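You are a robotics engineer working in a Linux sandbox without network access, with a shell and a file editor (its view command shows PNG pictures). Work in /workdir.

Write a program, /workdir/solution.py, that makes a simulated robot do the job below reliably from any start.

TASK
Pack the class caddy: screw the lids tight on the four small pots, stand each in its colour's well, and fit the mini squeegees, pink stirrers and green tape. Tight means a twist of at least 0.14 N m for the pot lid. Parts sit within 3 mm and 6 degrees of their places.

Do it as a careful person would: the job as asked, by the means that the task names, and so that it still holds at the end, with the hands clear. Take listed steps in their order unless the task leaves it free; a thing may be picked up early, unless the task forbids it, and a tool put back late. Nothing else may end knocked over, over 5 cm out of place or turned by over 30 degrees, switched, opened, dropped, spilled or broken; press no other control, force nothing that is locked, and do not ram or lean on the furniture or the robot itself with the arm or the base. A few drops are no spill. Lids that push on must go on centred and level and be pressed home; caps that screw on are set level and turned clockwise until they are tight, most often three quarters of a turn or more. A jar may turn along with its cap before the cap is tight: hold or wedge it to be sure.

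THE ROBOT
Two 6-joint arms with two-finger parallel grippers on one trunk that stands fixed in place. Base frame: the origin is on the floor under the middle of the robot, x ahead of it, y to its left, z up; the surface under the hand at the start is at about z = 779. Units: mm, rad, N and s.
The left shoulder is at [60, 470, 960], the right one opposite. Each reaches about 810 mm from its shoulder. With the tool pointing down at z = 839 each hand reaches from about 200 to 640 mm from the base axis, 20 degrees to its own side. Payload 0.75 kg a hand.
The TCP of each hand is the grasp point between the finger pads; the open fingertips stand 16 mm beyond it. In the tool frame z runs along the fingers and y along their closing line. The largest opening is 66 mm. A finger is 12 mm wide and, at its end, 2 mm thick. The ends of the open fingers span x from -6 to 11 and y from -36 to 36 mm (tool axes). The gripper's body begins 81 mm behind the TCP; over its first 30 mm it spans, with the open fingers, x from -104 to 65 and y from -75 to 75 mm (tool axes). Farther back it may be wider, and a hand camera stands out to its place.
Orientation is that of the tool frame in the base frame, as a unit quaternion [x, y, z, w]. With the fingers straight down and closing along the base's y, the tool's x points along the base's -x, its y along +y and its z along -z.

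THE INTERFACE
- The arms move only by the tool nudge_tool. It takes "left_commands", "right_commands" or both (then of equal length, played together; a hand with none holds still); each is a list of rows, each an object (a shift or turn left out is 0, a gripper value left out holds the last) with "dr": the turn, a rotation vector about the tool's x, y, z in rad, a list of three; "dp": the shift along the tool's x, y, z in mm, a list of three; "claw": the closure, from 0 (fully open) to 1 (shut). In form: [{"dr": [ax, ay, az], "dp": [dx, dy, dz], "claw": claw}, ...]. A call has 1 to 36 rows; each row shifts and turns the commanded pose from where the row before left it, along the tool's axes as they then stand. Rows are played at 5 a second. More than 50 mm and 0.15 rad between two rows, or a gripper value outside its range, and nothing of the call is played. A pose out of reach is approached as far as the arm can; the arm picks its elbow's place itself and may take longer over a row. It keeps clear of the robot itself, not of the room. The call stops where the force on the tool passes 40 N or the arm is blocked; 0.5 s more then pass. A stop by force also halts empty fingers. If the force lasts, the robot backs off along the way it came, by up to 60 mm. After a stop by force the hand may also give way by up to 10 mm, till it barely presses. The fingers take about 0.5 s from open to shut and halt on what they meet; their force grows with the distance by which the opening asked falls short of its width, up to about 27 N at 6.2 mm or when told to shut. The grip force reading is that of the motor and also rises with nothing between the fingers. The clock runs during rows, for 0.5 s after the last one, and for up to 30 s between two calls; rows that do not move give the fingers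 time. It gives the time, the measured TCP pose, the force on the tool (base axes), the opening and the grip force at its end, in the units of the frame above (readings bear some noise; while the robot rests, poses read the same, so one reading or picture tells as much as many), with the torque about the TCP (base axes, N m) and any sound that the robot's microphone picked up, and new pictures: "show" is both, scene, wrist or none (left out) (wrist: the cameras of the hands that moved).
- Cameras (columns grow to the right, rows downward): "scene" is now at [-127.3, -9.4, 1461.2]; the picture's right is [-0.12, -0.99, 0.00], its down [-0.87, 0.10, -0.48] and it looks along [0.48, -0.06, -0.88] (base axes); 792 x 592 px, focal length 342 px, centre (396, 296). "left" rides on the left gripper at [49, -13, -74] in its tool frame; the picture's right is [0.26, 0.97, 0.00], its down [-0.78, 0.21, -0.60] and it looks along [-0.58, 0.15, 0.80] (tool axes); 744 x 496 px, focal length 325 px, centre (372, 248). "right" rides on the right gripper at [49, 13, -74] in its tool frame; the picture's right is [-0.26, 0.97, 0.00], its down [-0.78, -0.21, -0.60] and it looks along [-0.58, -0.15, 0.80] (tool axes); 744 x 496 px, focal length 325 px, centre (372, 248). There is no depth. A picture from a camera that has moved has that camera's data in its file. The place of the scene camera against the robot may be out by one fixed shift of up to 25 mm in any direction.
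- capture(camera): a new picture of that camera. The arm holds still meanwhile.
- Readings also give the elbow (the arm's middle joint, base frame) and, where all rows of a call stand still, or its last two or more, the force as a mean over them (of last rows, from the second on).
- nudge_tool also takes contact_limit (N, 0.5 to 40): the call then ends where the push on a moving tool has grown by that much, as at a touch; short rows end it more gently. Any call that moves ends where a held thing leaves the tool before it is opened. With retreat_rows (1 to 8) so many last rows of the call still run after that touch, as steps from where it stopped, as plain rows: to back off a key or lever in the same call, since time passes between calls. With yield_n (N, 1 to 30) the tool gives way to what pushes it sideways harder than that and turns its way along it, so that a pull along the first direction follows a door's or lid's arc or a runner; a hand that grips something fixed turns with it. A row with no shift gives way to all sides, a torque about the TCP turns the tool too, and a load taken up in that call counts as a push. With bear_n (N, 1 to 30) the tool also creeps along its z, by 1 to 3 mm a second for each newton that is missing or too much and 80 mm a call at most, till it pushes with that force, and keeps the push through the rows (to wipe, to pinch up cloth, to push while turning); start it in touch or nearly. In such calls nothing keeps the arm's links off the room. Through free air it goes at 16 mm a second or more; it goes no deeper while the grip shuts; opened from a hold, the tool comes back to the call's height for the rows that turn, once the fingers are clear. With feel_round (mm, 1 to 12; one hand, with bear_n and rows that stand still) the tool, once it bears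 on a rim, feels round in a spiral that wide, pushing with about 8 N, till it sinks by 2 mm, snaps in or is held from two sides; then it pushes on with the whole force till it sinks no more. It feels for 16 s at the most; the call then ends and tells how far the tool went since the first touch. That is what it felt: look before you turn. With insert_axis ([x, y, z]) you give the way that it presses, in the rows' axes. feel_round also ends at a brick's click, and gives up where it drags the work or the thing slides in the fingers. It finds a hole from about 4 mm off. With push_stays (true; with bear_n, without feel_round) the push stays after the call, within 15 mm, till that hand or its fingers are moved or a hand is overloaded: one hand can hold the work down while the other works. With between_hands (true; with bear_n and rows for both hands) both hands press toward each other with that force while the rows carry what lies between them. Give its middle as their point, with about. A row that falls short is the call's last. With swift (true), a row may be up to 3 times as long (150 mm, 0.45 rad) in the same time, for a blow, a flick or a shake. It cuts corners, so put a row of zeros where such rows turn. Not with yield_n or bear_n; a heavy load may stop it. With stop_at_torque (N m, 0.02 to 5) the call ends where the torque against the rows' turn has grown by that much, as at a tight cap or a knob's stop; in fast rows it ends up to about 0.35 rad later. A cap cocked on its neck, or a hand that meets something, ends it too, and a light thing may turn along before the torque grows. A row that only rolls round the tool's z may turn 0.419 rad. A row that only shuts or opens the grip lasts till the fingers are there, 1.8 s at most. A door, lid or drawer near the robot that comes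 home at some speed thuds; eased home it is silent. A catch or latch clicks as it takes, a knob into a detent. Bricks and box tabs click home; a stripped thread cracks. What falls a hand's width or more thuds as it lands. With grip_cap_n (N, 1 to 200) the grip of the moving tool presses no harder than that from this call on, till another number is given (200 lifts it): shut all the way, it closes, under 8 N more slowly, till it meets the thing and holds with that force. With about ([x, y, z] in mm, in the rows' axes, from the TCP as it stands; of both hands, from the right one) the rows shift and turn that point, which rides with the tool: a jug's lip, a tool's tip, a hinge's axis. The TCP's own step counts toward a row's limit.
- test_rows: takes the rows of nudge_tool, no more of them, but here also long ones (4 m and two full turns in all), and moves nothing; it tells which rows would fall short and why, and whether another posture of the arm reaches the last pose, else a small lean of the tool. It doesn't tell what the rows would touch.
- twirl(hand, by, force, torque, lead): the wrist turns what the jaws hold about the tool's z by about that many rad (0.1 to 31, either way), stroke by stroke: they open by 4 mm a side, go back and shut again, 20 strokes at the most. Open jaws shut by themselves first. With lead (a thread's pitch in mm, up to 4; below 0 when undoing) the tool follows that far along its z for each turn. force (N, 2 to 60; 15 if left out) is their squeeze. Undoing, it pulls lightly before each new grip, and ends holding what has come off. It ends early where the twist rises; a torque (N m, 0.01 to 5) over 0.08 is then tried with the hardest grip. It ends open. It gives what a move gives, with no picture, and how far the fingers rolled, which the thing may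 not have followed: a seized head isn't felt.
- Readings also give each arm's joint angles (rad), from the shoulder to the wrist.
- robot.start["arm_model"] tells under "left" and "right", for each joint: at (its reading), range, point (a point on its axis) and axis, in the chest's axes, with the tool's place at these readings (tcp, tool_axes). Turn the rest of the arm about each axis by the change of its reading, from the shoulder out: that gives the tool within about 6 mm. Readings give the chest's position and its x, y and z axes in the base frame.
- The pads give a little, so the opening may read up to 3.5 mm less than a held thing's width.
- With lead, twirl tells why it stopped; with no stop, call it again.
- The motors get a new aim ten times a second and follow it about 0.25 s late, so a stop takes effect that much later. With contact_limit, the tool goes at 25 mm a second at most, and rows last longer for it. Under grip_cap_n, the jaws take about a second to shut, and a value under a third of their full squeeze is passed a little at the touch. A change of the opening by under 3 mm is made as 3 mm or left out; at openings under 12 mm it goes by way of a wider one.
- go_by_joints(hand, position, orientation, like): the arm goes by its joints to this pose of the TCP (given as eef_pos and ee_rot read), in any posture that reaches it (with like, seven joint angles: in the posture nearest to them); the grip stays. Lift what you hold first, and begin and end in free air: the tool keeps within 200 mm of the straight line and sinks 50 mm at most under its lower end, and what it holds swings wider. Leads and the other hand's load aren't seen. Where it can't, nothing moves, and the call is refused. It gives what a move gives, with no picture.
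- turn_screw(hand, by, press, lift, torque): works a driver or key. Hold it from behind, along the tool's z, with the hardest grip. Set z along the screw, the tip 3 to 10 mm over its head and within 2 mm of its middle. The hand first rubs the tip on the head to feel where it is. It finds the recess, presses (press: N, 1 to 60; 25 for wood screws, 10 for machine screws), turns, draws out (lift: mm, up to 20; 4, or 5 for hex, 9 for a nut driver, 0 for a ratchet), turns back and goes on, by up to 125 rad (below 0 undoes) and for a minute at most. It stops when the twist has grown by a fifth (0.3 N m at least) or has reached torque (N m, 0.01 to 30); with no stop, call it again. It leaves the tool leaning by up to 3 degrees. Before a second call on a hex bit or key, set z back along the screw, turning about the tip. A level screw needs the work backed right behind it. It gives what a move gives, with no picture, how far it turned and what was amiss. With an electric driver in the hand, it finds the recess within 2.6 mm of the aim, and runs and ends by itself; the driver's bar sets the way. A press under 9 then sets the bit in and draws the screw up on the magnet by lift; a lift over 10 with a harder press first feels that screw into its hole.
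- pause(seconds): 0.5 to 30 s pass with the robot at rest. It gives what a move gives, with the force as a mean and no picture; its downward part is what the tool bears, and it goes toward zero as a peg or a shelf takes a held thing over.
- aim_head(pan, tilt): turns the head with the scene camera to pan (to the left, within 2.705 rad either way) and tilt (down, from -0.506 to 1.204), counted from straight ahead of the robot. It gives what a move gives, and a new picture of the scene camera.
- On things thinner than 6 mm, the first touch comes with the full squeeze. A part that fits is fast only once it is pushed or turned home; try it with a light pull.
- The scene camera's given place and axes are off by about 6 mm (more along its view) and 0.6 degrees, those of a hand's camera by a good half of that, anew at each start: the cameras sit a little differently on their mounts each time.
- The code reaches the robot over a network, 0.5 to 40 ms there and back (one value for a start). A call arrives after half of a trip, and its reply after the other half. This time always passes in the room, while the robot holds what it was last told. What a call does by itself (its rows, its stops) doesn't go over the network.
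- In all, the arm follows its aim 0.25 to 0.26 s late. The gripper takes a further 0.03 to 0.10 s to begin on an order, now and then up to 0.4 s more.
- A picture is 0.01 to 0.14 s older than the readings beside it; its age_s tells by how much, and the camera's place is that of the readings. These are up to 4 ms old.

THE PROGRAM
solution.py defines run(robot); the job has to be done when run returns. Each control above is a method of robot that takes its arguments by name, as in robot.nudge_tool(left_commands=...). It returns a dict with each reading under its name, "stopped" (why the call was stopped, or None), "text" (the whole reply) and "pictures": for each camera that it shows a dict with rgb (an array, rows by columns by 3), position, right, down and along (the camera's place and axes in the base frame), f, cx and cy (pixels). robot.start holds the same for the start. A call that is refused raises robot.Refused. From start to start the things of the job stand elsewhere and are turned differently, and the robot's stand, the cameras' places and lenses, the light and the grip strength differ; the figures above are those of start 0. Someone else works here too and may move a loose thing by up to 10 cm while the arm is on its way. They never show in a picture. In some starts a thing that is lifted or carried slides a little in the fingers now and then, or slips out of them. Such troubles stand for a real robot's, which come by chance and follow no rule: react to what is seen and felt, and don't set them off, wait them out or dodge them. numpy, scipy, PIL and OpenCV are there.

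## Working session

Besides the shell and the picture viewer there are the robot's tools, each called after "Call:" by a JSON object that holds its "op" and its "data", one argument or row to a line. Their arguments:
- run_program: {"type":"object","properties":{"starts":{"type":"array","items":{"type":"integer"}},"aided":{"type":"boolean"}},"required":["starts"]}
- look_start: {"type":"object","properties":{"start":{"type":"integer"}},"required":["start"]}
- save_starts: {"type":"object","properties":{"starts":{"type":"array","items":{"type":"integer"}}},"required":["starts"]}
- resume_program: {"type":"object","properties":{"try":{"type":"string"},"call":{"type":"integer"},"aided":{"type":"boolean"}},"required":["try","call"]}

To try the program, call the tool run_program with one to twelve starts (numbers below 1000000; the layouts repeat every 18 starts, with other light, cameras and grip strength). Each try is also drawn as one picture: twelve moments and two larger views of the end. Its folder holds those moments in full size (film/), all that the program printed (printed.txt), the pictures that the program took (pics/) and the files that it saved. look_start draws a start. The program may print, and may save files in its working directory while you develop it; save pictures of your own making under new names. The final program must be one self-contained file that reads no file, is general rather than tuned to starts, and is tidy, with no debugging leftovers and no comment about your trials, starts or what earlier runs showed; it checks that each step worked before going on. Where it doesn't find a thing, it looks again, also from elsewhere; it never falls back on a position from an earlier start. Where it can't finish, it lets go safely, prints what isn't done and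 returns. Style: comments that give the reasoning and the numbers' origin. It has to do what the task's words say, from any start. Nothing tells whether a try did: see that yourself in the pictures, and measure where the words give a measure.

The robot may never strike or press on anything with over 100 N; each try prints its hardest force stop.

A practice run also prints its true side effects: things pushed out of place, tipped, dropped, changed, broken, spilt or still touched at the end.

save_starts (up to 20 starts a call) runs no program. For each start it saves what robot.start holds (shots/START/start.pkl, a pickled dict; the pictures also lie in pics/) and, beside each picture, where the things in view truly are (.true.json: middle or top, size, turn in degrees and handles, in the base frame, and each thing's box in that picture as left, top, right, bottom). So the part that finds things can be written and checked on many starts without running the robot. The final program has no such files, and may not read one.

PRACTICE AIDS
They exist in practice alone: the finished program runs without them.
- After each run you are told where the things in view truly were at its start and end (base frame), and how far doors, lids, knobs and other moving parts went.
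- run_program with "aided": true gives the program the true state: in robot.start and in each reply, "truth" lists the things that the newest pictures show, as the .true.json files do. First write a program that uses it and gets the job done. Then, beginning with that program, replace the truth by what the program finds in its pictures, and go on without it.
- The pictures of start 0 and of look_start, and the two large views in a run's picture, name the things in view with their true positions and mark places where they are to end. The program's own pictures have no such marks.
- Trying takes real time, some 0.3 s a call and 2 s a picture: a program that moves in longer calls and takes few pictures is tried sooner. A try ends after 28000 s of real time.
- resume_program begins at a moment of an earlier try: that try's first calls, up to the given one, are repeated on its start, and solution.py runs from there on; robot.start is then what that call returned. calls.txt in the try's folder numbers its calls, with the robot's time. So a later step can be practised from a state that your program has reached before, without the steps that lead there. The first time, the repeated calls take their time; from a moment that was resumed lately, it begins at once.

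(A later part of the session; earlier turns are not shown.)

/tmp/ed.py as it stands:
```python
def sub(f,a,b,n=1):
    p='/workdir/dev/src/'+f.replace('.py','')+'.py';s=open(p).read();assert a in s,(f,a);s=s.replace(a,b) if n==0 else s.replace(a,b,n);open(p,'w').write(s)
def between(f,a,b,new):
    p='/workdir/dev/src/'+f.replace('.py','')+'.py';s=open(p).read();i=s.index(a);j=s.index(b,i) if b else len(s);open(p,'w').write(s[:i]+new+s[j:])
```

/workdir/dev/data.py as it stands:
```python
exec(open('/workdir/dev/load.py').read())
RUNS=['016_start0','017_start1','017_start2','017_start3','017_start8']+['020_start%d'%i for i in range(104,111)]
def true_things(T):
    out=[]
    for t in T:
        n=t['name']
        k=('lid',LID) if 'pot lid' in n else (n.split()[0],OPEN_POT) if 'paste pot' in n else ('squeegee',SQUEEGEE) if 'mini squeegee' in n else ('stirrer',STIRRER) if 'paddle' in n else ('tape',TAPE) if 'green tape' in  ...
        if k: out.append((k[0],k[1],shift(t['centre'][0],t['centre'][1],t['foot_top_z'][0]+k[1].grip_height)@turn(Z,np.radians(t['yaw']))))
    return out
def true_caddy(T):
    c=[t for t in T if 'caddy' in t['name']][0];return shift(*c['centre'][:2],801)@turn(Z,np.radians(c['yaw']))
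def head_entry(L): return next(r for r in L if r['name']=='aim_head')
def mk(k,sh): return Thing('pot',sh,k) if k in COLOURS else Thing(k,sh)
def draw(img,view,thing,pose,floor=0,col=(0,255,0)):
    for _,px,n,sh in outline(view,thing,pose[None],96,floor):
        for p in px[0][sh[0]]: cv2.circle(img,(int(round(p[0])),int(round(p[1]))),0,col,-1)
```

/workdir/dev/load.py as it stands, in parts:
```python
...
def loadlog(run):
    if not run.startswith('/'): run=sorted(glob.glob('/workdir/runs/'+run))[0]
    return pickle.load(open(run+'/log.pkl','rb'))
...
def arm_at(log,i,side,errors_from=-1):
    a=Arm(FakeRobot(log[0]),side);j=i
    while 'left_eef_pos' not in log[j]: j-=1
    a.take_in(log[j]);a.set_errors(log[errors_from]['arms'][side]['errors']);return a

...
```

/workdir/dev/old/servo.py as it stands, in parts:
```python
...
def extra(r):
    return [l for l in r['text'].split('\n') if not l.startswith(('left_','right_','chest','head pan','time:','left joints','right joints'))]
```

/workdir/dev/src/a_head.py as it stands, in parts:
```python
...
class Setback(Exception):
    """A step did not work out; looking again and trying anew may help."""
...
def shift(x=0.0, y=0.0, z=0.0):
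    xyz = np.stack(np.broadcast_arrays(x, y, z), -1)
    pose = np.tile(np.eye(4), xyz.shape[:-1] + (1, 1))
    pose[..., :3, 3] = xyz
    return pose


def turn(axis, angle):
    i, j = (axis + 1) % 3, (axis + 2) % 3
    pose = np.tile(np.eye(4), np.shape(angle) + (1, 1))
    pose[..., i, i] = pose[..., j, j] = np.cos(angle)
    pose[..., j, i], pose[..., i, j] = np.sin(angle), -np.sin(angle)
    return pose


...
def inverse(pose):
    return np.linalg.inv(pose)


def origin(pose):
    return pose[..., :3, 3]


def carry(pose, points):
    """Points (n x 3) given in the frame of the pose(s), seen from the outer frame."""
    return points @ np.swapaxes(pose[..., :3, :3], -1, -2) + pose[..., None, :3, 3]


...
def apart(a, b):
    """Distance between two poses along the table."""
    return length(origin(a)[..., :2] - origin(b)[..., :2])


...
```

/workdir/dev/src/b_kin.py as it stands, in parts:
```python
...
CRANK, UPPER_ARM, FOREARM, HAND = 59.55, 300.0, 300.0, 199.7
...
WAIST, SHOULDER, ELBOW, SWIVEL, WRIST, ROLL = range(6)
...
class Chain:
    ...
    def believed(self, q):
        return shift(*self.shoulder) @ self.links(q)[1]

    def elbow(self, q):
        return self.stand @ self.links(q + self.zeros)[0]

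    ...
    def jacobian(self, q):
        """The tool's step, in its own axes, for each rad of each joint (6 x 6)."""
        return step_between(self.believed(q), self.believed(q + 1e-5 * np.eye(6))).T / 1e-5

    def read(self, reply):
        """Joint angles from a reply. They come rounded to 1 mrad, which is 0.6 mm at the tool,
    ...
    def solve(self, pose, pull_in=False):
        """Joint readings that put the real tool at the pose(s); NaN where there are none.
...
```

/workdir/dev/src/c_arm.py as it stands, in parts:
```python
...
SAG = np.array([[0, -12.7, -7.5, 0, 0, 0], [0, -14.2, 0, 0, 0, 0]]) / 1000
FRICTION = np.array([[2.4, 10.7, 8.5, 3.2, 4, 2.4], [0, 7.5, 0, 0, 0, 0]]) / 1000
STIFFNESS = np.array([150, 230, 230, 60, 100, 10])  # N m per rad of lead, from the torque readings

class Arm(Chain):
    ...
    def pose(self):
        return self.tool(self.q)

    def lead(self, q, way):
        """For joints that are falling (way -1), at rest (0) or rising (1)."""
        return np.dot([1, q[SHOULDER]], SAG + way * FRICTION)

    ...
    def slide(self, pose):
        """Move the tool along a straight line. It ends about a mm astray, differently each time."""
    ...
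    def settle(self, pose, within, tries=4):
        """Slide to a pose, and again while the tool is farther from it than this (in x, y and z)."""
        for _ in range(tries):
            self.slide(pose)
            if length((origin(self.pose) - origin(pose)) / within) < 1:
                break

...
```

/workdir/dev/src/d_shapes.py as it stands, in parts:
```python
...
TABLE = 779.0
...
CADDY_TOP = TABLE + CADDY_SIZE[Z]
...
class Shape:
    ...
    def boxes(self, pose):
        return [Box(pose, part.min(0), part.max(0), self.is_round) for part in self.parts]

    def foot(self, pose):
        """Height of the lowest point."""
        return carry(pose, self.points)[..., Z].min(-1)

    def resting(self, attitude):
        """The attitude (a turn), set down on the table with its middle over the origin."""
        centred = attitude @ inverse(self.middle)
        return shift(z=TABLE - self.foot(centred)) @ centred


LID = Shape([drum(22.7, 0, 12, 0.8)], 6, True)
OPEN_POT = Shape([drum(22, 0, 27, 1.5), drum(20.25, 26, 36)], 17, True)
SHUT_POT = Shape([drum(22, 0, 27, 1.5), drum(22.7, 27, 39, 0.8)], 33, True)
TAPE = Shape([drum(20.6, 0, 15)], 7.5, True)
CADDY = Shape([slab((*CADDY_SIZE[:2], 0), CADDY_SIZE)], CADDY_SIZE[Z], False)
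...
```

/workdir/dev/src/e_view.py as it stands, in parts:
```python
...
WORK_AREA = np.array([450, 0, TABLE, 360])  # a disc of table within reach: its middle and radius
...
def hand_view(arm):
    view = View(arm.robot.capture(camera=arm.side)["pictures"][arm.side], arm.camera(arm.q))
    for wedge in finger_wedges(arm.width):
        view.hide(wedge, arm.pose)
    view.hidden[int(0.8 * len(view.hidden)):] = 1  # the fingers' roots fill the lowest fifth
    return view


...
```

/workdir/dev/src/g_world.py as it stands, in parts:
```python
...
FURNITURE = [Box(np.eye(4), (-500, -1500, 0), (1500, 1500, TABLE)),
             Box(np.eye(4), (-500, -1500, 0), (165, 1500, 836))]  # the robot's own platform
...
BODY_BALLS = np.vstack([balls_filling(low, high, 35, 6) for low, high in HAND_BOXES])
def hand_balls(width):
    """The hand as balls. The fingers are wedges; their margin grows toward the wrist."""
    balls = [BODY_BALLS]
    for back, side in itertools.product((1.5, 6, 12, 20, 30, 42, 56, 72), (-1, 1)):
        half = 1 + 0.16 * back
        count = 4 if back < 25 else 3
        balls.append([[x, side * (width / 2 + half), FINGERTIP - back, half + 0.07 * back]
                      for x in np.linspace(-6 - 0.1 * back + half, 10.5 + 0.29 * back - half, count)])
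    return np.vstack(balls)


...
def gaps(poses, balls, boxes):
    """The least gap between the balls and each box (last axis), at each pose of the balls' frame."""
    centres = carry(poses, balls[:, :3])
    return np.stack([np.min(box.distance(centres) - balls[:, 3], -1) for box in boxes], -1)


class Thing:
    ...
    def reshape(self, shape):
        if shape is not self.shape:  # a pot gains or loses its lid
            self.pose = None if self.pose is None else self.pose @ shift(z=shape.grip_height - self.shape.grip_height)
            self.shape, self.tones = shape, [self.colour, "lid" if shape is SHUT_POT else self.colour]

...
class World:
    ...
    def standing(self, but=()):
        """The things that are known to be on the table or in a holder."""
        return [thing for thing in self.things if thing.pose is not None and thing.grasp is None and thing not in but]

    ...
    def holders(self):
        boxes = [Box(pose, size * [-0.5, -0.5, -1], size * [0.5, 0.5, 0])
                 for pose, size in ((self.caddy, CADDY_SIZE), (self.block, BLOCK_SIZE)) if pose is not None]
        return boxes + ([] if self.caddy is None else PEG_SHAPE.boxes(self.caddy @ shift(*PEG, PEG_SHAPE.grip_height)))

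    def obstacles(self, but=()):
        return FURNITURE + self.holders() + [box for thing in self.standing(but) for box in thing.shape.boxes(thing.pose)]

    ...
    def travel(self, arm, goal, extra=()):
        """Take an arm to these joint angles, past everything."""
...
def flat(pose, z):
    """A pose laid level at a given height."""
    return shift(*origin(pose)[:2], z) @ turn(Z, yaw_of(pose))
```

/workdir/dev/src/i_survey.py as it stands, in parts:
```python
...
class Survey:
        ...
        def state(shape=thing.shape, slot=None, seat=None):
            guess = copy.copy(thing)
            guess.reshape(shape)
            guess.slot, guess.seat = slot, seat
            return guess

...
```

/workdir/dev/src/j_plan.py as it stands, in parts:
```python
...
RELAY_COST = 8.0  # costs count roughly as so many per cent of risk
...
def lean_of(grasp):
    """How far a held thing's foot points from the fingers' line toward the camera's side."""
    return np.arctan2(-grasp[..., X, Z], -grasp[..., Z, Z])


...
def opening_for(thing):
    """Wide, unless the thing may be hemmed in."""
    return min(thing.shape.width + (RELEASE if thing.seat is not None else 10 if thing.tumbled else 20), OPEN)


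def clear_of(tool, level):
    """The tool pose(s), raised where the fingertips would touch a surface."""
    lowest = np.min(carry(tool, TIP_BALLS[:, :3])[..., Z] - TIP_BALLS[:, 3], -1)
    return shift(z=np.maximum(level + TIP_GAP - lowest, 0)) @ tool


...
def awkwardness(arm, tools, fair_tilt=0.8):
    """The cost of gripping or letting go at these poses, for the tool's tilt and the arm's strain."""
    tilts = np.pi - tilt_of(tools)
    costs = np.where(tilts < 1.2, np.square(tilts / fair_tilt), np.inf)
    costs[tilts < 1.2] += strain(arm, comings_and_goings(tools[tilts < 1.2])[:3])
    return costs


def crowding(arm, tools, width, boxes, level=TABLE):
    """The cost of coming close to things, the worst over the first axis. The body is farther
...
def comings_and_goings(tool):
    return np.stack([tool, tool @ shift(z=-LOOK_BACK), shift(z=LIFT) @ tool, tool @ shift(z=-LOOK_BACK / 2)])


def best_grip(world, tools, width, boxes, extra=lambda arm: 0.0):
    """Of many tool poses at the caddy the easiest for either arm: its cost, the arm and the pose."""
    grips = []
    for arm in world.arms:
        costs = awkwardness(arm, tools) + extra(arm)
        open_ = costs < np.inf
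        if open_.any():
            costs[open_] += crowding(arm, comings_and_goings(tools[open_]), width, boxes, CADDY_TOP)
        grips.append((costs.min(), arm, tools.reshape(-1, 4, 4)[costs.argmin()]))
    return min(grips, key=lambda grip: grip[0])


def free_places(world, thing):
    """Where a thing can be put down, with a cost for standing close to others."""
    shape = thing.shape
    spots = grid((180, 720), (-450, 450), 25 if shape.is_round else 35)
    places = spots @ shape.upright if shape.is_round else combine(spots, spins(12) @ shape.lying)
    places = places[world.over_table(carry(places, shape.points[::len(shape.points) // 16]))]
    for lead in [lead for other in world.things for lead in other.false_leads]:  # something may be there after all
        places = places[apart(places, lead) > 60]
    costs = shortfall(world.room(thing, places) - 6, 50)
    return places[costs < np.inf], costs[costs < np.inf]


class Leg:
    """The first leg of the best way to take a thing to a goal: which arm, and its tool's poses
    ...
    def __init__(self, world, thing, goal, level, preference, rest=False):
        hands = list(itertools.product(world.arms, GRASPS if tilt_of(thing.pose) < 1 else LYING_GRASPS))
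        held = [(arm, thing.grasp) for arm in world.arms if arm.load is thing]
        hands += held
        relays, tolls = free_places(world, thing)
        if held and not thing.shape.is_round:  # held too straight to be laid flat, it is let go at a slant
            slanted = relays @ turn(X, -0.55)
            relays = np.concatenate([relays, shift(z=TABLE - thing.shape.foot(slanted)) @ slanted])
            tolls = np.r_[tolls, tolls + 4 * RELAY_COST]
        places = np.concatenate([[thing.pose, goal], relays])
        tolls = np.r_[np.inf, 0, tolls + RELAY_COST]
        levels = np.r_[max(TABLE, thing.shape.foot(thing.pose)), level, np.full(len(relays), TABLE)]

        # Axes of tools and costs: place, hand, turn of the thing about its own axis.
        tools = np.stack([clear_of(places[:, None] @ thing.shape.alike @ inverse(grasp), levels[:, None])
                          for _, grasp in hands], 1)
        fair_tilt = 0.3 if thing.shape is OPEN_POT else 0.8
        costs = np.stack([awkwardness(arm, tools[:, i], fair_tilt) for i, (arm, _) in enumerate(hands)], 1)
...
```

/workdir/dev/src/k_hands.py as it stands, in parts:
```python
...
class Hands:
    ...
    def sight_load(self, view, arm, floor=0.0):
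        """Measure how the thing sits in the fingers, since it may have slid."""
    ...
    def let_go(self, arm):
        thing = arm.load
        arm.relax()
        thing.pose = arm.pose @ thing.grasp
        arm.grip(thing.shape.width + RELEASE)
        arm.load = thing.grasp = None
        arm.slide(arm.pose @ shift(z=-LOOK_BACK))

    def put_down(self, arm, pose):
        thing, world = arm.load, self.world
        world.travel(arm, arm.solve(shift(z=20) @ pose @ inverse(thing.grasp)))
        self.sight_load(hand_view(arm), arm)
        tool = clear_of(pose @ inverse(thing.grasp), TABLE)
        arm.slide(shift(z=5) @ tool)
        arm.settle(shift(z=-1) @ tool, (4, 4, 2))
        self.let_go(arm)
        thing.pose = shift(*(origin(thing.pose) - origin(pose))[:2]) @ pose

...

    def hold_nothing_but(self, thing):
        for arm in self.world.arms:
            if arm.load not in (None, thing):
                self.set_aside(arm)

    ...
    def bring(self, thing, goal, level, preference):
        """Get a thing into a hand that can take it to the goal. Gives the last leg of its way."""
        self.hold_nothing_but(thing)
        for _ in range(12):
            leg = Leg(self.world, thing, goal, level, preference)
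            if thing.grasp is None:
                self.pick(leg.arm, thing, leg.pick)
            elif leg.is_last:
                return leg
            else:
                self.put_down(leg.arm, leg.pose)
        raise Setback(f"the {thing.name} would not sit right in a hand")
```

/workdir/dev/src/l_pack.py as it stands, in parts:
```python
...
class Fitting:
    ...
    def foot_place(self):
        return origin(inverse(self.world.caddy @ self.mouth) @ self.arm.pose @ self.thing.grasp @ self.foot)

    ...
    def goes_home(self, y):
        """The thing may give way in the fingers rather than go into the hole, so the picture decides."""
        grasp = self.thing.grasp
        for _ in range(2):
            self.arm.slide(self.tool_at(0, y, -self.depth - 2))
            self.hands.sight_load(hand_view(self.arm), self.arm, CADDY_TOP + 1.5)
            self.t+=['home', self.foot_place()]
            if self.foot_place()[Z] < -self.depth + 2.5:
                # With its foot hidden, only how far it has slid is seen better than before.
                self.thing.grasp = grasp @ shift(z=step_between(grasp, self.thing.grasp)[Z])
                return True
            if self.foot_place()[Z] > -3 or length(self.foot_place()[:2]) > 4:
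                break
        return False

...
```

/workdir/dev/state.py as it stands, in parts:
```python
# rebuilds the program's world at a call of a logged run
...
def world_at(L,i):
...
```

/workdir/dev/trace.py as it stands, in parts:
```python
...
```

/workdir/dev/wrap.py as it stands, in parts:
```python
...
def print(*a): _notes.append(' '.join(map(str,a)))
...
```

View /tmp/ov.png

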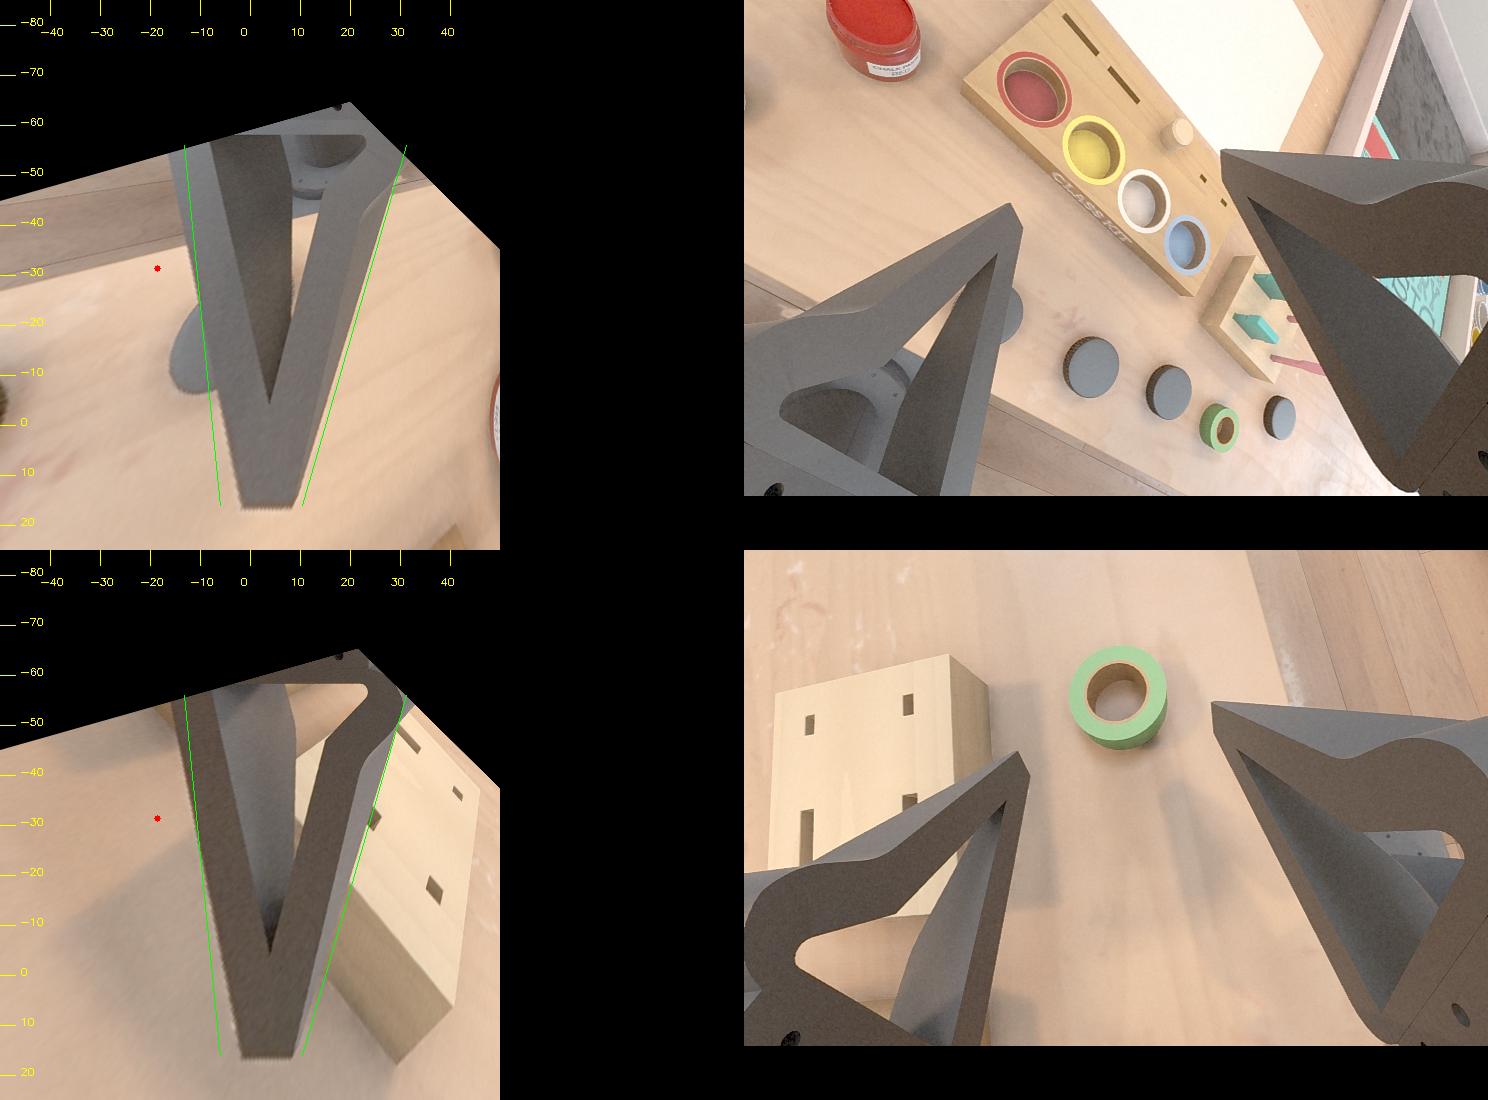

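```bash
cd /workdir && grep -n -B6 -A8 "^\[15[0-9] " runs/044_start39/notes.txt | cut -c1-220 | head -40; python3 dev/trace.py 044_start39 146 160 | sed -E 's/\[\{.*\}\]//' | cut -c1-200; grep -B8 -A6 "no free way" runs/044_start39/notes.txt | cut -c1-200; grep -B8 -A10 "met something" runs/044_start47/notes.txt | cut -c1-220; python3 dev/see.py 044_start39 140-170 0.6
```

```text
6-[84 148]   sank 2.7 depth 11.2
7-[89 159]   sank 3.6 depth 11.0
8-[110 188]   twists [0.2  0.23 0.27 0.27] friction 0.04
9-[122 205] shut the yellow pot for packing
10-   !! call 155 stopped in row 4 (left hand): the force on the tool passed its limit at 41 N (the readings are from after the stop); the commanded pose is now the mea
11-shut the yellow pot for packing: stopped in row 4 (left hand): the force on the tool passed its limit at 41 N (the readings are from after the stop); the commanded pose is now the measured one
12:[155 250] SETBACK ['set_lid', 'bring', 'put_down', 'settle', 'slide', 'follow', 'send', 'play']
13-[160 254] shut the yellow pot for packing
14-[189 299]   set [ 0.17 -0.34  0.94] grasp [ 0.19  0.   11.63] -0.02
15-[190 303]   sank 2.9 depth 11.6
16-[195 313]   sank 4.0 depth 13.2
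17-[214 341]   twists [0.25 0.27 0.31] friction -0.00
18-[225 358] shut the white pot for packing
19-[260 401]   set [0.36 0.5  0.91] grasp [ 1.6  -0.05 12.29] -0.02
20-[261 405]   sank 3.7 depth 12.3
146 l seize.slide.follow 2 [371.5 -88.3 814.5] lead [  3  -5 -17  -6  -4   5] F [-7 13  2] w 65.5
147 l settle.slide.follow 2 [377.6 -95.6 798.2] lead [  3 -10 -11  -2   1   1] F [-9 16  2] w 65.5
148 l bring.pick.seize 2 [378.1 -95.7 798.3] lead [  2 -13  -2   1  -7  -2] F [-8 14  2] w 44.5
149 l pick.slide.follow 1 [378.4 -96.5 815.4] lead [  2 -40 -17  -3   8   6] F [ 1 -1 -6] w 44.5
150 l put_down.travel.follow 4 [378.5 -96.9 893.7] lead [ -2 -43  -8  -3  -4   4] F [ 1 -1 -7] w 44.5
151 l put_down.travel.follow 24 [378.1 120.5 893. ] lead [  3 -36  -1   8   7  -3] F [ 10 -14  -4] w 44.5
152 l put_down.travel.follow 4 [381.3 119.7 832.4] lead [  6  20   2 -10 -15 -13] F [ 1 -7 22] w 44.5
153 capture bring.put_down.hand_view
154 l put_down.slide.follow 2 [383.5 116.1 830.5] lead [  9  40  14 -24 -33 -41] F [-1 -3 39] w 44.7
155 l settle.slide.follow 4 [385.1 113.5 832. ] lead [ 13  54  14 -33 -32 -47] F [ 1 -3  4] w 44.7
156 r run.work.attempt 1 [ 365.1 -409.2 1076.2] lead [ -1 -11 -11   0   4   0] F [1 0 0] w 65.8
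157 go_by_joints attempt.back_off.agree_on_aim
158 l run.work.attempt 1 [385.2 113.5 832.3] lead [0 1 0 0 0 0] F [ 2 -3  2] w 44.7
159 l back_off.slide.follow 4 [386.9 108.8 875.8] lead [  1 -27   1   2   0   0] F [ 1 -1 -6] w 44.7
160 go_by_joints attempt.back_off.agree_on_aim
[261 405]   sank 3.7 depth 12.3
[266 416]   sank 4.8 depth 13.1
[287 446]   twists [0.17 0.2  0.24 0.37] friction 0.01
[302 467] shut the blue pot for packing
[340 517]   set [-0.06 -0.25  0.84] grasp [ 0.85  0.11 11.06] -0.02
[341 521]   sank 2.7 depth 11.1
[346 532]   sank 3.8 depth 10.6
[367 561]   twists [0.17 0.19 0.25 0.34] friction 0.06
shut the blue pot for packing: the left arm has no free way
[370 564] SETBACK ['tighten', 'park', 'travel']
[378 572] fit a red pot at -90 mm
[406 611]   [ 0.53  0.86 -6.12] home [  0.7   -0.03 -13.38] lean 0.26
[406 611]   release [  0.81  -0.8  -13.38]
[410 614]   seat red pot [-0.14 -0.99  1.09  0.02  0.01 -0.16] True
[410 614] fit a yellow pot at -30 mm
[480 698]   seat blue pot [-0.09 -0.11  1.13  0.02  0.01  0.16] True
[480 698] fit a squeegee at -95 mm
[521 759]   [ 0.67  0.52 -4.44] home [  0.68   0.21 -14.97] lean 0.81
[522 760]   release [  0.68   0.79 -14.86]
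[526 763]   seat squeegee [-0.49 -3.69 -0.12  0.11 -0.01 -0.05] False
fit a squeegee at -95 mm: the squeegee does not sit right
[526 763] SETBACK ['run']
[533 770] fit a squeegee at -95 mm
fit a squeegee at -95 mm: the fingers met something on their way to the squeegee
[543 785] SETBACK ['__init__', 'take_in_place', 'seize']
[550 792] fit a squeegee at -95 mm
[564 812]   inside [ -0.02  -0.26 -11.19] home [  0.5    0.86 -14.78] lean -0.78
[565 813]   release [  0.36  -0.26 -14.74]
[569 817]   seat squeegee [ 0.55  4.89 -0.09 -0.14  0.02 -0.  ] False
fit a squeegee at -95 mm: the squeegee does not sit right
[569 817] SETBACK ['run']
[576 823] fit a squeegee at -95 mm
[590 843]   inside [ -0.52   0.11 -11.85] home [  0.1    1.65 -14.69] lean -0.78
[591 844]   release [ -0.06   0.78 -14.7 ]
```

View /tmp/ov.png

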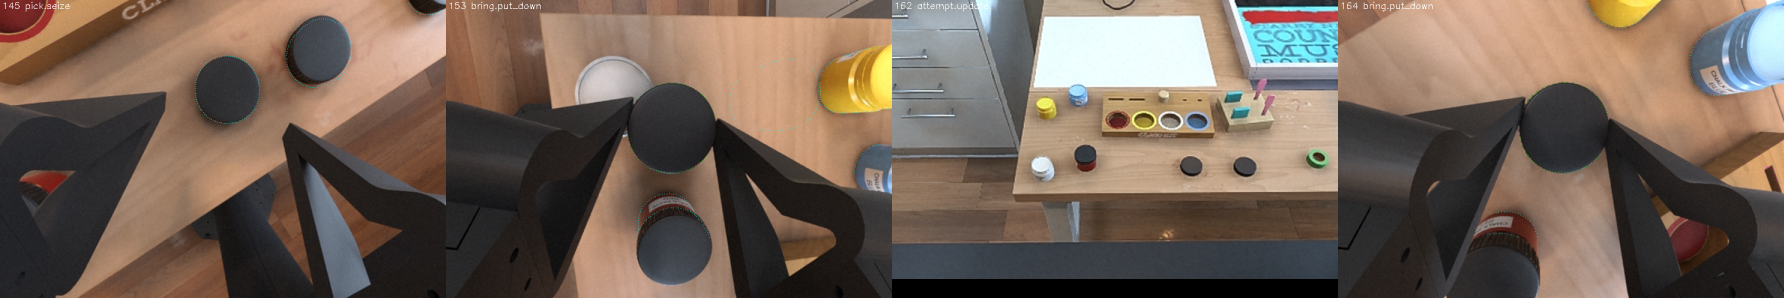

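```bash
cd /workdir && python3 - <<'E'
exec(open('/workdir/dev/state.py').read())
L=loadlog('044_start39')
for i in (145,153,162):
    print(i,[(t['name'],t['centre']) for t in L[i]['truth'] if 'pot' in t['name'] and 'lid' not in t['name'] or 'jar' in t['name']])
for i in (152,154,155):
    W=world_at(L,i);a=arm_at(L,i,'left')
    print(i,a.pose.round(2)[:3].tolist())
    for t in W.standing():
        if t.kind=='pot':
            P=carry(inverse(a.pose)@t.pose,t.shape.points)
            print('  ',t.name,origin(t.pose).round(),'in tool',origin(inverse(a.pose)@t.pose).round(),'body gap',gaps(a.pose,BODY_BALLS,t.shape.boxes(t.pose)).min().round(),'fing',gaps(a.pose,hand_balls(a.width)[len(BODY_BALLS):],t.shape.boxes(t.pose)).min().round())
    print('  table',gaps(a.pose,BODY_BALLS,FURNITURE).round(),'holders',gaps(a.pose,BODY_BALLS,W.holders()).round(), 'elbow',origin(a.elbow(a.q)).round(),L[i]['left_ft_torque'],L[i]['left_force'])
    print('  lid grasp',[ (origin(l.grasp).round(1),lean_of(l.grasp)) for l in W.lids if l.grasp is not None])
E
python3 dev/see.py 044_start39 153 1.5
```

```text
145 [('red paste pot', [384.0, 51.0, 797.0]), ('yellow paste pot', [533.0, 148.0, 797.0]), ('white paste pot', [355.0, 142.0, 797.0]), ('blue paste pot', [574.0, 75.0, 797.0])]
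153 [('red paste pot', [384.0, 51.0, 797.0]), ('yellow paste pot', [533.0, 148.0, 797.0]), ('white paste pot', [357.0, 142.0, 798.0]), ('blue paste pot', [574.0, 75.0, 797.0])]
162 [('red paste pot', [384.0, 51.0, 797.0]), ('yellow paste pot', [533.0, 148.0, 797.0]), ('white paste pot', [359.0, 140.0, 797.0]), ('blue paste pot', [574.0, 75.0, 797.0])]
152 [[0.23, 0.96, 0.15, 381.29], [0.84, -0.27, 0.47, 119.69], [0.5, 0.02, -0.87, 832.36]]
   red pot [381.  51. 812.] in tool [-68.  18. -15.] body gap 58.0 fing 35.0
   yellow pot [531. 149. 796.] in tool [ 41. 135.  68.] body gap 132.0 fing 103.0
   white pot [456. 140. 796.] in tool [16. 66. 52.] body gap 101.0 fing 29.0
   blue pot [572.  76. 796.] in tool [-11. 195.  40.] body gap 143.0 fing 142.0
  table [ 85. 137.] holders [ 96. 274. 200.] elbow [ 201.  254. 1128.] [0.59, 0.59, 0.15] [1.4, -6.8, 21.5]
  lid grasp [(array([-3.1,  0. , 13. ]), np.float64(-0.5208543905716674))]
154 [[0.25, 0.96, 0.16, 383.53], [0.84, -0.3, 0.45, 116.08], [0.48, 0.02, -0.88, 830.54]]
   red pot [381.  51. 812.] in tool [-64.  17. -14.] body gap 59.0 fing 32.0
   yellow pot [531. 149. 796.] in tool [ 48. 130.  69.] body gap 132.0 fing 101.0
   white pot [456. 140. 796.] in tool [21. 61. 53.] body gap 102.0 fing 28.0
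   blue pot [572.  76. 796.] in tool [ -4. 191.  43.] body gap 142.0 fing 139.0
  table [ 86. 137.] holders [ 95. 273. 197.] elbow [ 201.  254. 1128.] [1.07, 0.89, 0.11] [-1.0, -2.6, 38.8]
  lid grasp [(array([-2.2, -0.1, 12.8]), np.float64(-0.5055036461956955))]
155 [[0.25, 0.95, 0.18, 385.14], [0.84, -0.31, 0.44, 113.51], [0.48, 0.04, -0.88, 831.99]]
   red pot [381.  51. 812.] in tool [-63.  15. -11.] body gap 62.0 fing 32.0
   yellow pot [531. 149. 796.] in tool [ 50. 126.  73.] body gap 135.0 fing 100.0
   white pot [456. 140. 796.] in tool [23. 58. 56.] body gap 105.0 fing 28.0
   blue pot [572.  76. 796.] in tool [ -1. 188.  48.] body gap 144.0 fing 139.0
  table [ 88. 138.] holders [ 96. 272. 197.] elbow [ 200.  254. 1129.] [0.11, 0.2, 0.05] [1.3, -3.3, 3.8]
  lid grasp [(array([-2.2, -0.1, 12.8]), np.float64(-0.5055036461956955))]
```

View /tmp/ov.png

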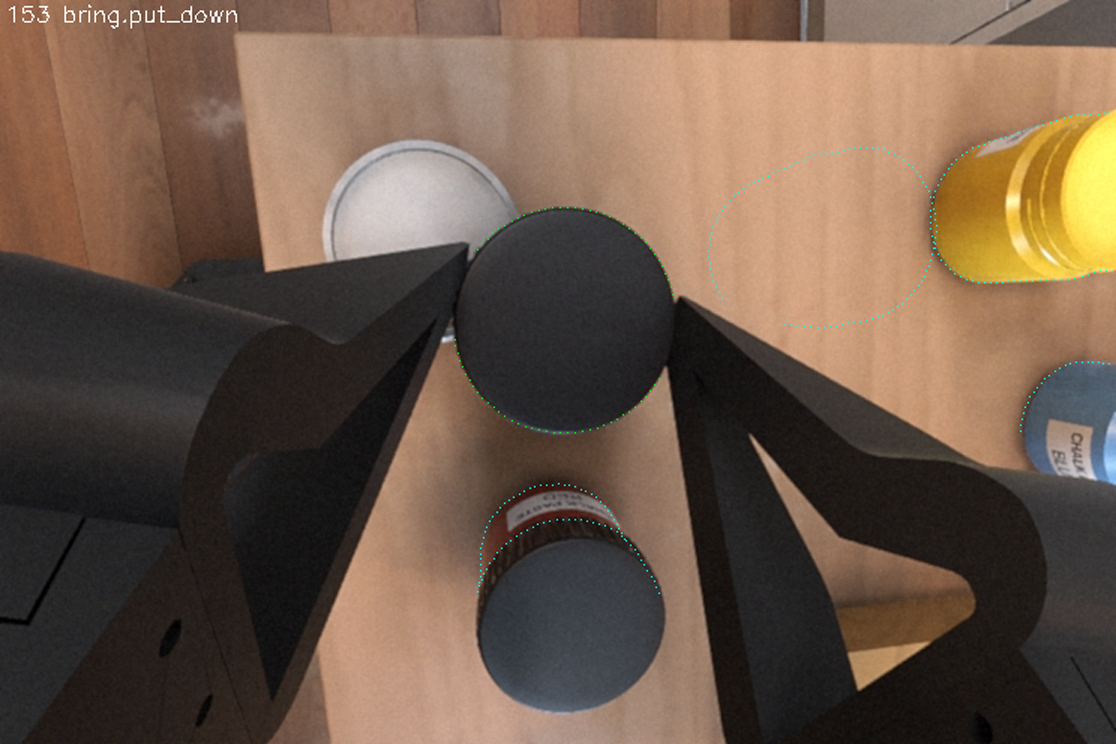

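```bash
cd /workdir && python3 - <<'E'
exec(open('/workdir/dev/state.py').read())
L=loadlog('044_start39')
p=None
for i in range(0,165):
    c=[t['centre'] for t in L[i].get('truth',[]) if t['name']=='white paste pot']
    if L[i]['pictures'] and i>100: print(i,list(L[i]['pictures']),'.'.join(L[i]['stack'][-4:-1]),c)
E
cat dev/src/i_survey.py
```

```text
117 ['left'] attempt.shut.put_down [[456.0, 140.0, 797.0]]
124 ['scene'] work.attempt.update [[456.0, 140.0, 797.0]]
127 ['left'] bring.pick.seize [[456.0, 140.0, 797.0]]
135 ['left'] shut.prepare.put_down [[456.0, 140.0, 797.0]]
145 ['left'] bring.pick.seize [[355.0, 142.0, 797.0]]
153 ['left'] set_lid.bring.put_down [[357.0, 142.0, 798.0]]
162 ['scene'] work.attempt.update [[359.0, 140.0, 797.0]]
164 ['left'] set_lid.bring.put_down [[359.0, 140.0, 797.0]]


# ---------------------------------------------------------------------------------------------
# Surveying the table
# ---------------------------------------------------------------------------------------------

class Survey:
    """Keeps the world's picture of the table up to date, to within a few mm."""

    HEAD_AIMS = [(0.0, 0.95), (0.3, 0.85), (-0.3, 0.85)]  # pan and tilt
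    CADDY_SPREAD = [20, 20, 15, 0.012, 0.012, 0.05]  # the head camera's error, as the task gives it

    def __init__(self, robot, world):
        self.robot, self.world = robot, world
        self.head_aim, self.head_error = self.HEAD_AIMS[0], np.eye(4)

    def head_view(self):
        for arm in self.world.arms:
            self.world.park(arm)
        picture = self.robot.aim_head(pan=self.head_aim[0], tilt=self.head_aim[1])["pictures"]["scene"]
        return View(picture, self.head_error @ camera_reading(picture))

    def begin(self):
        """Find the caddy, calibrate the arms on it, and bring the head camera into line with them."""
        self.head_error = np.eye(4)
        for self.head_aim in self.HEAD_AIMS:
            view = self.head_view()
            fit = fit_caddy(view, find_caddy(view), self.CADDY_SPREAD, spans=(3, 2, 2, 2))
            if fit.support > 0.6:
                break
        else:
            raise Setback("the caddy is not in sight")
        middle = view.at_height(view.project(np.zeros((1, 3)), fit.pose), CADDY_TOP)[0]
        self.world.set_caddy(shift(*middle) @ turn(Z, yaw_of(fit.pose)))
        Calibration(self.world).run()
        fit = fit_caddy(self.head_view(), fit.pose, self.CADDY_SPREAD, spans=(3, 2, 2, 2))
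        if fit.support < 0.6:
            raise Setback("the caddy was moved during the calibration")
        self.head_error = self.world.caddy @ inverse(fit.pose)

    def update(self):
        """Look over the table with the head. What it misses, the hands look for from above."""
        world, view = self.world, self.head_view()
        self.check_caddy(view)
        for thing in world.things:
            if thing.slot is not None and thing.pose is None and world.block is not None:
                thing.pose = world.block @ thing.slot
        loose = [thing for thing in world.things if thing.seat is None and thing.grasp is None]
        lost = [thing for thing in loose if not self.still_there(view, thing)]
        racked = [thing for thing in loose if thing.slot is not None]
        if racked and all(thing in lost for thing in racked) and self.find_block(view, racked):
            lost = [thing for thing in lost if thing not in racked]
        if any(lid in lost for lid in world.lids):  # it may be on one of these
            lost += [pot for pot in loose if pot.shape is OPEN_POT]
        for thing in lost:
            if thing.pose is not None:
                thing.lose(thing.pose)
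        for view in itertools.chain([view], self.hand_views()):
            for thing in world.things:
                if thing.pose is None and self.locate(view, thing) and (thing.tumbled or thing.false_leads):
                    self.confirm(thing)
            if all(thing.pose is not None for thing in world.things):
                break
        if world.area is None:
            world.survey_area()

    def hand_views(self):
        """Views of where things were lost, and then all round the caddy."""
        world = self.world
        looks = [(thing.last_pose, world.arms) for thing in world.things if thing.pose is None and thing.last_pose is not None]
        looks += [(shift(x, y * np.sign(arm.shoulder[Y])) @ world.caddy, [arm])
                  for arm in world.arms for x, y in ((-130, 40), (-110, 230), (70, 210))]
        for place, arms in looks:
            with suppress(Setback):
                yield world.look_down_on([flat(place, TABLE)], arms, (260, 340))

    def confirm(self, thing):
        """From afar, a thing that may lie anyhow is easily misread."""
        with suppress(Setback):
            view = self.world.look_down_on([thing.pose], self.world.arms, (170, 240))
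            self.locate(view, thing)
            sight(self.world, view, thing)

    def check_caddy(self, view):
        world, spread = self.world, [20, 20, 0.5, 0.003, 0.003, 0.1]
        fit = fit_caddy(view.without(world.standing(), 1), world.caddy, spread, spans=(2, 2, 2))
        if fit.support < 0.6:
            poses = world.caddy @ combine(grid((-120, 120), (-120, 120), 4), turn(Z, np.linspace(-0.3, 0.3, 13)))
            moved = fit_caddy(view, best_caddy_pose(view, poses), spread, spans=(3, 2, 2, 2))
            fit = max(fit, moved, key=lambda each: each.count)
        if np.abs(carry(fit.pose, MARKS) - carry(world.caddy, MARKS)).max() > 4:
            world.set_caddy(fit.pose)

    def still_there(self, view, thing):
        if thing.pose is None:
            return False
        poses = grid((-20, 20), (-20, 20), 4) @ thing.pose
        scores, near = match(view, thing.clearest(), poses, thing.floor()), apart(poses, thing.pose) < 9
        return scores[near].max() > max(TRACE, 0.7 * scores.max())

    def find_block(self, view, racked):
        """The block is wood on wood, so it is found by the parts that stand in it."""
        top, first = TABLE + BLOCK_SIZE[Z], racked[0]
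        places = TABLE_GRID @ shift(z=top + first.slot[Z, 3])
        places = places[sample(view.likeness(first.kind), view.project(np.zeros((1, 3)), places))[:, 0] > 0.3]
        poses = combine(places, spins(72)) @ inverse(first.slot)
        for thing in racked:
            poses = poses[worth_matching(view, thing, poses @ thing.slot)] if len(poses) else poses
        if not len(poses):
            return False
        scores = np.mean([match(view, thing, poses @ thing.slot, top + 1.5) for thing in racked], 0)
        if self.world.block is not None:  # one or two parts say little about its turn
            scores -= 0.1 * np.abs(yaw_of(inverse(self.world.block) @ poses))
        if scores.max() < FOUND:
            return False
        self.world.set_block(poses[np.argmax(scores)])
        return True

    def whereabouts(self, thing):
        """Where and how a thing may be: pairs of the thing in such a state, and its poses in that."""
        world, near = self.world, grid((-6, 6), (-6, 6), 3)

        def state(shape=thing.shape, slot=None, seat=None):
            guess = copy.copy(thing)
            guess.reshape(shape)
            guess.slot, guess.seat = slot, seat
            return guess

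        shape = thing.shape
        spots, attitudes = TABLE_GRID, [shape.upright] if shape.is_round else list(spins(24) @ shape.lying)
        if thing.tumbled:
            spots = spots if shape is OPEN_POT else world.on_top(spots)  # an empty well looks like an open pot
            attitudes += list(spins(12) @ shape.lying) if thing.kind == "pot" else []
            for seat in thing.seats if shape is not OPEN_POT else []:
                if not any(other.seat is seat for other in world.standing(but=[thing])):
                    yield state(seat=seat), near @ world.caddy @ seat
            if thing.first_slot is not None:
                yield state(slot=thing.first_slot), near @ world.block @ thing.first_slot
        for attitude in attitudes:
            yield state(), spots @ attitude
        # A lid that slips may land on a pot, and one that has not taken hold may come off.
        if shape is OPEN_POT and world.lost_lids():
            yield state(SHUT_POT), spots @ SHUT_POT.upright
        if shape is SHUT_POT and not thing.tight:
            yield state(OPEN_POT), spots @ OPEN_POT.upright

    def locate(self, view, thing):
        """Search the whole table for a thing. Just how it stands is left to a close look."""
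        world, finds = self.world, []
        if thing.slot is not None and world.block is None:
            return self.find_block(view, [part for part in world.things if part.slot is not None])
        unclaimed = view.without((other for other in world.standing(but=[thing]) if other.tones[-1] == thing.tones[-1]), 1)
        near = world.caddy if thing.last_pose is None else thing.last_pose
        for guess, poses in self.whereabouts(thing):
            poses = poses[worth_matching(view, guess, poses) & unclaimed.shows(view.project(np.zeros((1, 3)), poses))[:, 0]]
            matches = match(view, guess.clearest(), poses, guess.floor()) - 0.1 * (guess.shape is not thing.shape)
            # Of equal matches the nearer is the likelier, and one that has misled before the less likely.
            scores = matches - apart(poses, near) / 4000 - 0.15 * sum(apart(poses, lead) < 20 for lead in thing.false_leads)
            if thing.pose is not None:  # another view has just shown it there
                scores += 0.3 * (apart(poses, thing.pose) < 20)
            in_holder = guess.slot is not None or guess.seat is not None
            for best in np.argsort(-scores):
                if matches[best] > FOUND and (in_holder or world.room(thing, poses[best]) > -8):
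                    finds.append((scores[best], guess, poses[best]))
                    break
        if not finds:
            return False
        _, guess, pose = max(finds, key=lambda find: find[0])
        if thing.shape is OPEN_POT and guess.shape is SHUT_POT:
            world.put_lid_on(thing, world.lost_lids()[0])
        elif guess.shape is not thing.shape:
            world.take_lid_off(thing).tumbled = True
        thing.pose, thing.slot, thing.seat = pose, guess.slot, guess.seat
        return True
```

```bash
cd /workdir && cp -r dev/src dev/old/src_044 && cat /tmp/ed.py && python3 - <<'E'
exec(open('/tmp/ed.py').read())
sub('g_world.py','np.linspace(-6 - 0.1 * back + half,','np.linspace(-6 - 0.2 * back + half,')
sub('d_shapes.py','''        return shift(z=TABLE - self.foot(centred)) @ centred
''','''        return shift(z=TABLE - self.foot(centred)) @ centred

    def slanted(self, pose, slant):
        """The pose(s), turned about the line between the pads and set down on the table again."""
        pose = pose @ turn(X, slant)
        return shift(z=TABLE - self.foot(pose)) @ pose
''')
between('j_plan.py','def best_grip(','def free_places(','''def grip_costs(arm, tools, width, boxes, level, extra):
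    costs = awkwardness(arm, tools) + extra
    open_ = costs < np.inf
    if open_.any():
        costs[open_] += crowding(arm, comings_and_goings(tools[open_]), width, boxes, level)
    return costs


def best_grip(world, tools, width, boxes, extra=lambda arm: 0.0):
    """Of many tool poses at the caddy the easiest for either arm: its cost, the arm and the pose."""
    costs = np.array([grip_costs(arm, tools, width, boxes, CADDY_TOP, extra(arm)) for arm in world.arms])
    arm, *tool = np.unravel_index(costs.argmin(), costs.shape)
    return costs.min(), world.arms[arm], tools[tuple(tool)]


''')
between('j_plan.py','        if held and not thing.shape.is_round:  # held too straight','        places = np.concatenate([[thing.pose, goal], relays])','')
between('k_hands.py','    def put_down(','    def hold_nothing_but(','''    def put_down(self, arm, pose, slant=0.0):
        thing, world = arm.load, self.world
        held = thing.shape.slanted(pose, slant)
        above = shift(z=20) @ held @ inverse(thing.grasp)
        world.travel(arm, arm.solve(above))
        if (arm.pose - above)[Z, 3] > 10:
            raise Setback(f"something is in the way of the {thing.name}")
        self.sight_load(hand_view(arm), arm)
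        tool = clear_of(held @ inverse(thing.grasp), TABLE)
        arm.slide(shift(z=5) @ tool)
        arm.settle(shift(z=-1) @ tool, (4, 4, 2))
        self.let_go(arm)
        thing.pose = shift(*(origin(thing.pose) - origin(pose))[:2]) @ pose

    def set_aside(self, arm):
        """Put what a hand holds down at a free place near the table's middle. Where the hand
        would touch down first, the thing is let go at a slant, from which it tips flat."""
        world, thing = self.world, arm.load
        places, tolls = free_places(world, thing)
        places = places[:, None] @ thing.shape.alike
        tolls = tolls[:, None] + apart(places, shift(*WORK_AREA[:3])) / 30
        for slant in 0, 0.3, -0.3, 0.6, -0.6:
            tools = clear_of(thing.shape.slanted(places, slant) @ inverse(thing.grasp), TABLE)
            costs = grip_costs(arm, tools, opening_for(thing), world.obstacles(), TABLE, tolls)
            if costs.min() < 4 * RELAY_COST:
                return self.put_down(arm, places.reshape(-1, 4, 4)[costs.argmin()], slant)
        raise Setback(f"there is no room to put the {thing.name} down")

''')
sub('k_hands.py','''            leg = Leg(self.world, thing, goal, level, preference)
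            if thing.grasp is None:
                self.pick''','''            try:
                leg = Leg(self.world, thing, goal, level, preference)
            except Setback:  # it may have swung too far in the fingers
                self.hold_nothing_but(None)
                raise
            if thing.grasp is None:
                self.pick''')
sub('l_pack.py','''        grasp = self.thing.grasp
        for _ in range(2):''','''        grasp = self.thing.grasp
        # A finger may come to rest on a lid first. From half way in, a round thing slides home by itself.
        enough = -self.depth / 2 if self.thing.shape.is_round else -self.depth + 2.5
        for _ in range(2):''')
sub('l_pack.py','if self.foot_place()[Z] < -self.depth + 2.5:','if self.foot_place()[Z] < enough:')
sub('c_arm.py','''STIFFNESS = ''','''# The hand's own weight makes the swivel and the wrist sag too, by this much when it has its full lever.
HAND_SAG = np.array([0, 0, 0, 7, 4, 0]) / 1000
STIFFNESS = ''')
sub('c_arm.py','''        return np.dot([1, q[SHOULDER]], SAG + way * FRICTION)''','''        levers = self.believed(q)[Z, :3] @ self.jacobian(q)[:3] / HAND
        return np.dot([1, q[SHOULDER]], SAG + way * FRICTION) + HAND_SAG * levers''')
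E
grep -n "WORK_AREA" dev/src/*.py; sed -n 1,60p dev/plan_dry.py; cat dev/plan_world.py | head -50
```

```text
def sub(f,a,b,n=1):
    p='/workdir/dev/src/'+f.replace('.py','')+'.py';s=open(p).read();assert a in s,(f,a);s=s.replace(a,b) if n==0 else s.replace(a,b,n);open(p,'w').write(s)
def between(f,a,b,new):
    p='/workdir/dev/src/'+f.replace('.py','')+'.py';s=open(p).read();i=s.index(a);j=s.index(b,i) if b else len(s);open(p,'w').write(s[:i]+new+s[j:])
dev/src/e_view.py:14:WORK_AREA = np.array([450, 0, TABLE, 360])  # a disc of table within reach: its middle and radius
dev/src/e_view.py:39:        is_wood &= length(places - WORK_AREA[:3]) < WORK_AREA[3]
dev/src/k_hands.py:102:        tolls = tolls[:, None] + apart(places, shift(*WORK_AREA[:3])) / 30
# plan_dry.py drag layouts... : the planner's routes for the packing, with the pots in their wells
__name__='x'
exec(open('/workdir/dev/plan_world.py').read())
class FH(Hands):
    def pick(s,arm,thing,tool):
        arm.q=arm.solve(tool);thing.grasp=inverse(tool)@thing.pose
        g=thing.grasp;lean=lean_of(g);thing.grasp=shift(g[0,3],0,g[2,3])@turn(Y,lean)@UPRIGHT;arm.load=thing;arm.width=thing.shape.width-1.2;thing.slot=None;s.txt+=' %s%+.2f'%(arm.side[0].upper(),lean)
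    def put_down(s,arm,pose):
        t=arm.load;t.pose=pose;t.grasp=arm.load=None;s.txt+='>'
drag=float(sys.argv[1])
for n in map(int,sys.argv[2:]):
    w=world_for(n);h=FH(w);h.txt='';t0=time.time();c=origin(w.caddy).round();w.caddy=w.caddy@shift(y=-drag);w.lids=[]
    for p in w.pots: p.reshape(SHUT_POT);p.seat=p.seats[0]
    w.set_caddy(w.caddy)
    for ts,i in [(w.squeegees,0),(w.squeegees,1),(w.stirrers,0),(w.stirrers,1),([w.tape],0)]:
      ts=[t for t in ts if t.seat is None];seat=ts[0].seats[i]
      h.txt+=' |'+ts[0].name[:2];pref=any_grip if ts[0].shape.is_round else partial(foot_in_sight,ts[0].shape)
      try:
        t=h.easiest(ts,w.caddy@seat,801,pref);leg=h.bring(t,w.caddy@seat,801,pref);h.txt+=' c%.0f'%leg.cost
        t.pose=leg.pose;t.seat=seat;t.grasp=leg.arm.load=None
      except Setback as e:
        h.txt+=' FAIL'
        for a in w.arms: a.load=None
    print(n,c[:2],h.txt,flush=True)
exec(open('/workdir/dev/data.py').read())
def world_for(n):
    st=pickle.load(open('/workdir/shots/%d/start.pkl'%n,'rb'))
    TR={}
    for f in glob.glob('/workdir/shots/%d/pics/*.true.json'%n):
        d=json.load(open(f));d=d if isinstance(d,list) else d.get('things',d)
        for t in d: TR[t['name'],tuple(t['centre'])]=t
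    TR=list(TR.values());T=true_things(TR)
    w=World([Arm(FakeRobot(st),s) for s in('left','right')]);w.set_caddy(true_caddy(TR))
    for t in w.things:
        x=next((x for x in T if x[0]==t.tones[0]),None)
        if x: T=[y for y in T if y is not x];t.pose=x[2]
    b=[t for t in TR if 'block' in t['name']][0];w.block=shift(*b['centre'][:2],808)@turn(Z,np.radians(b['yaw']))
    w.survey_area()
    return w
if __name__=='__main__':
  for n in range(18):
    w=world_for(n);print(n,len(w.standing()),end='; ')
```

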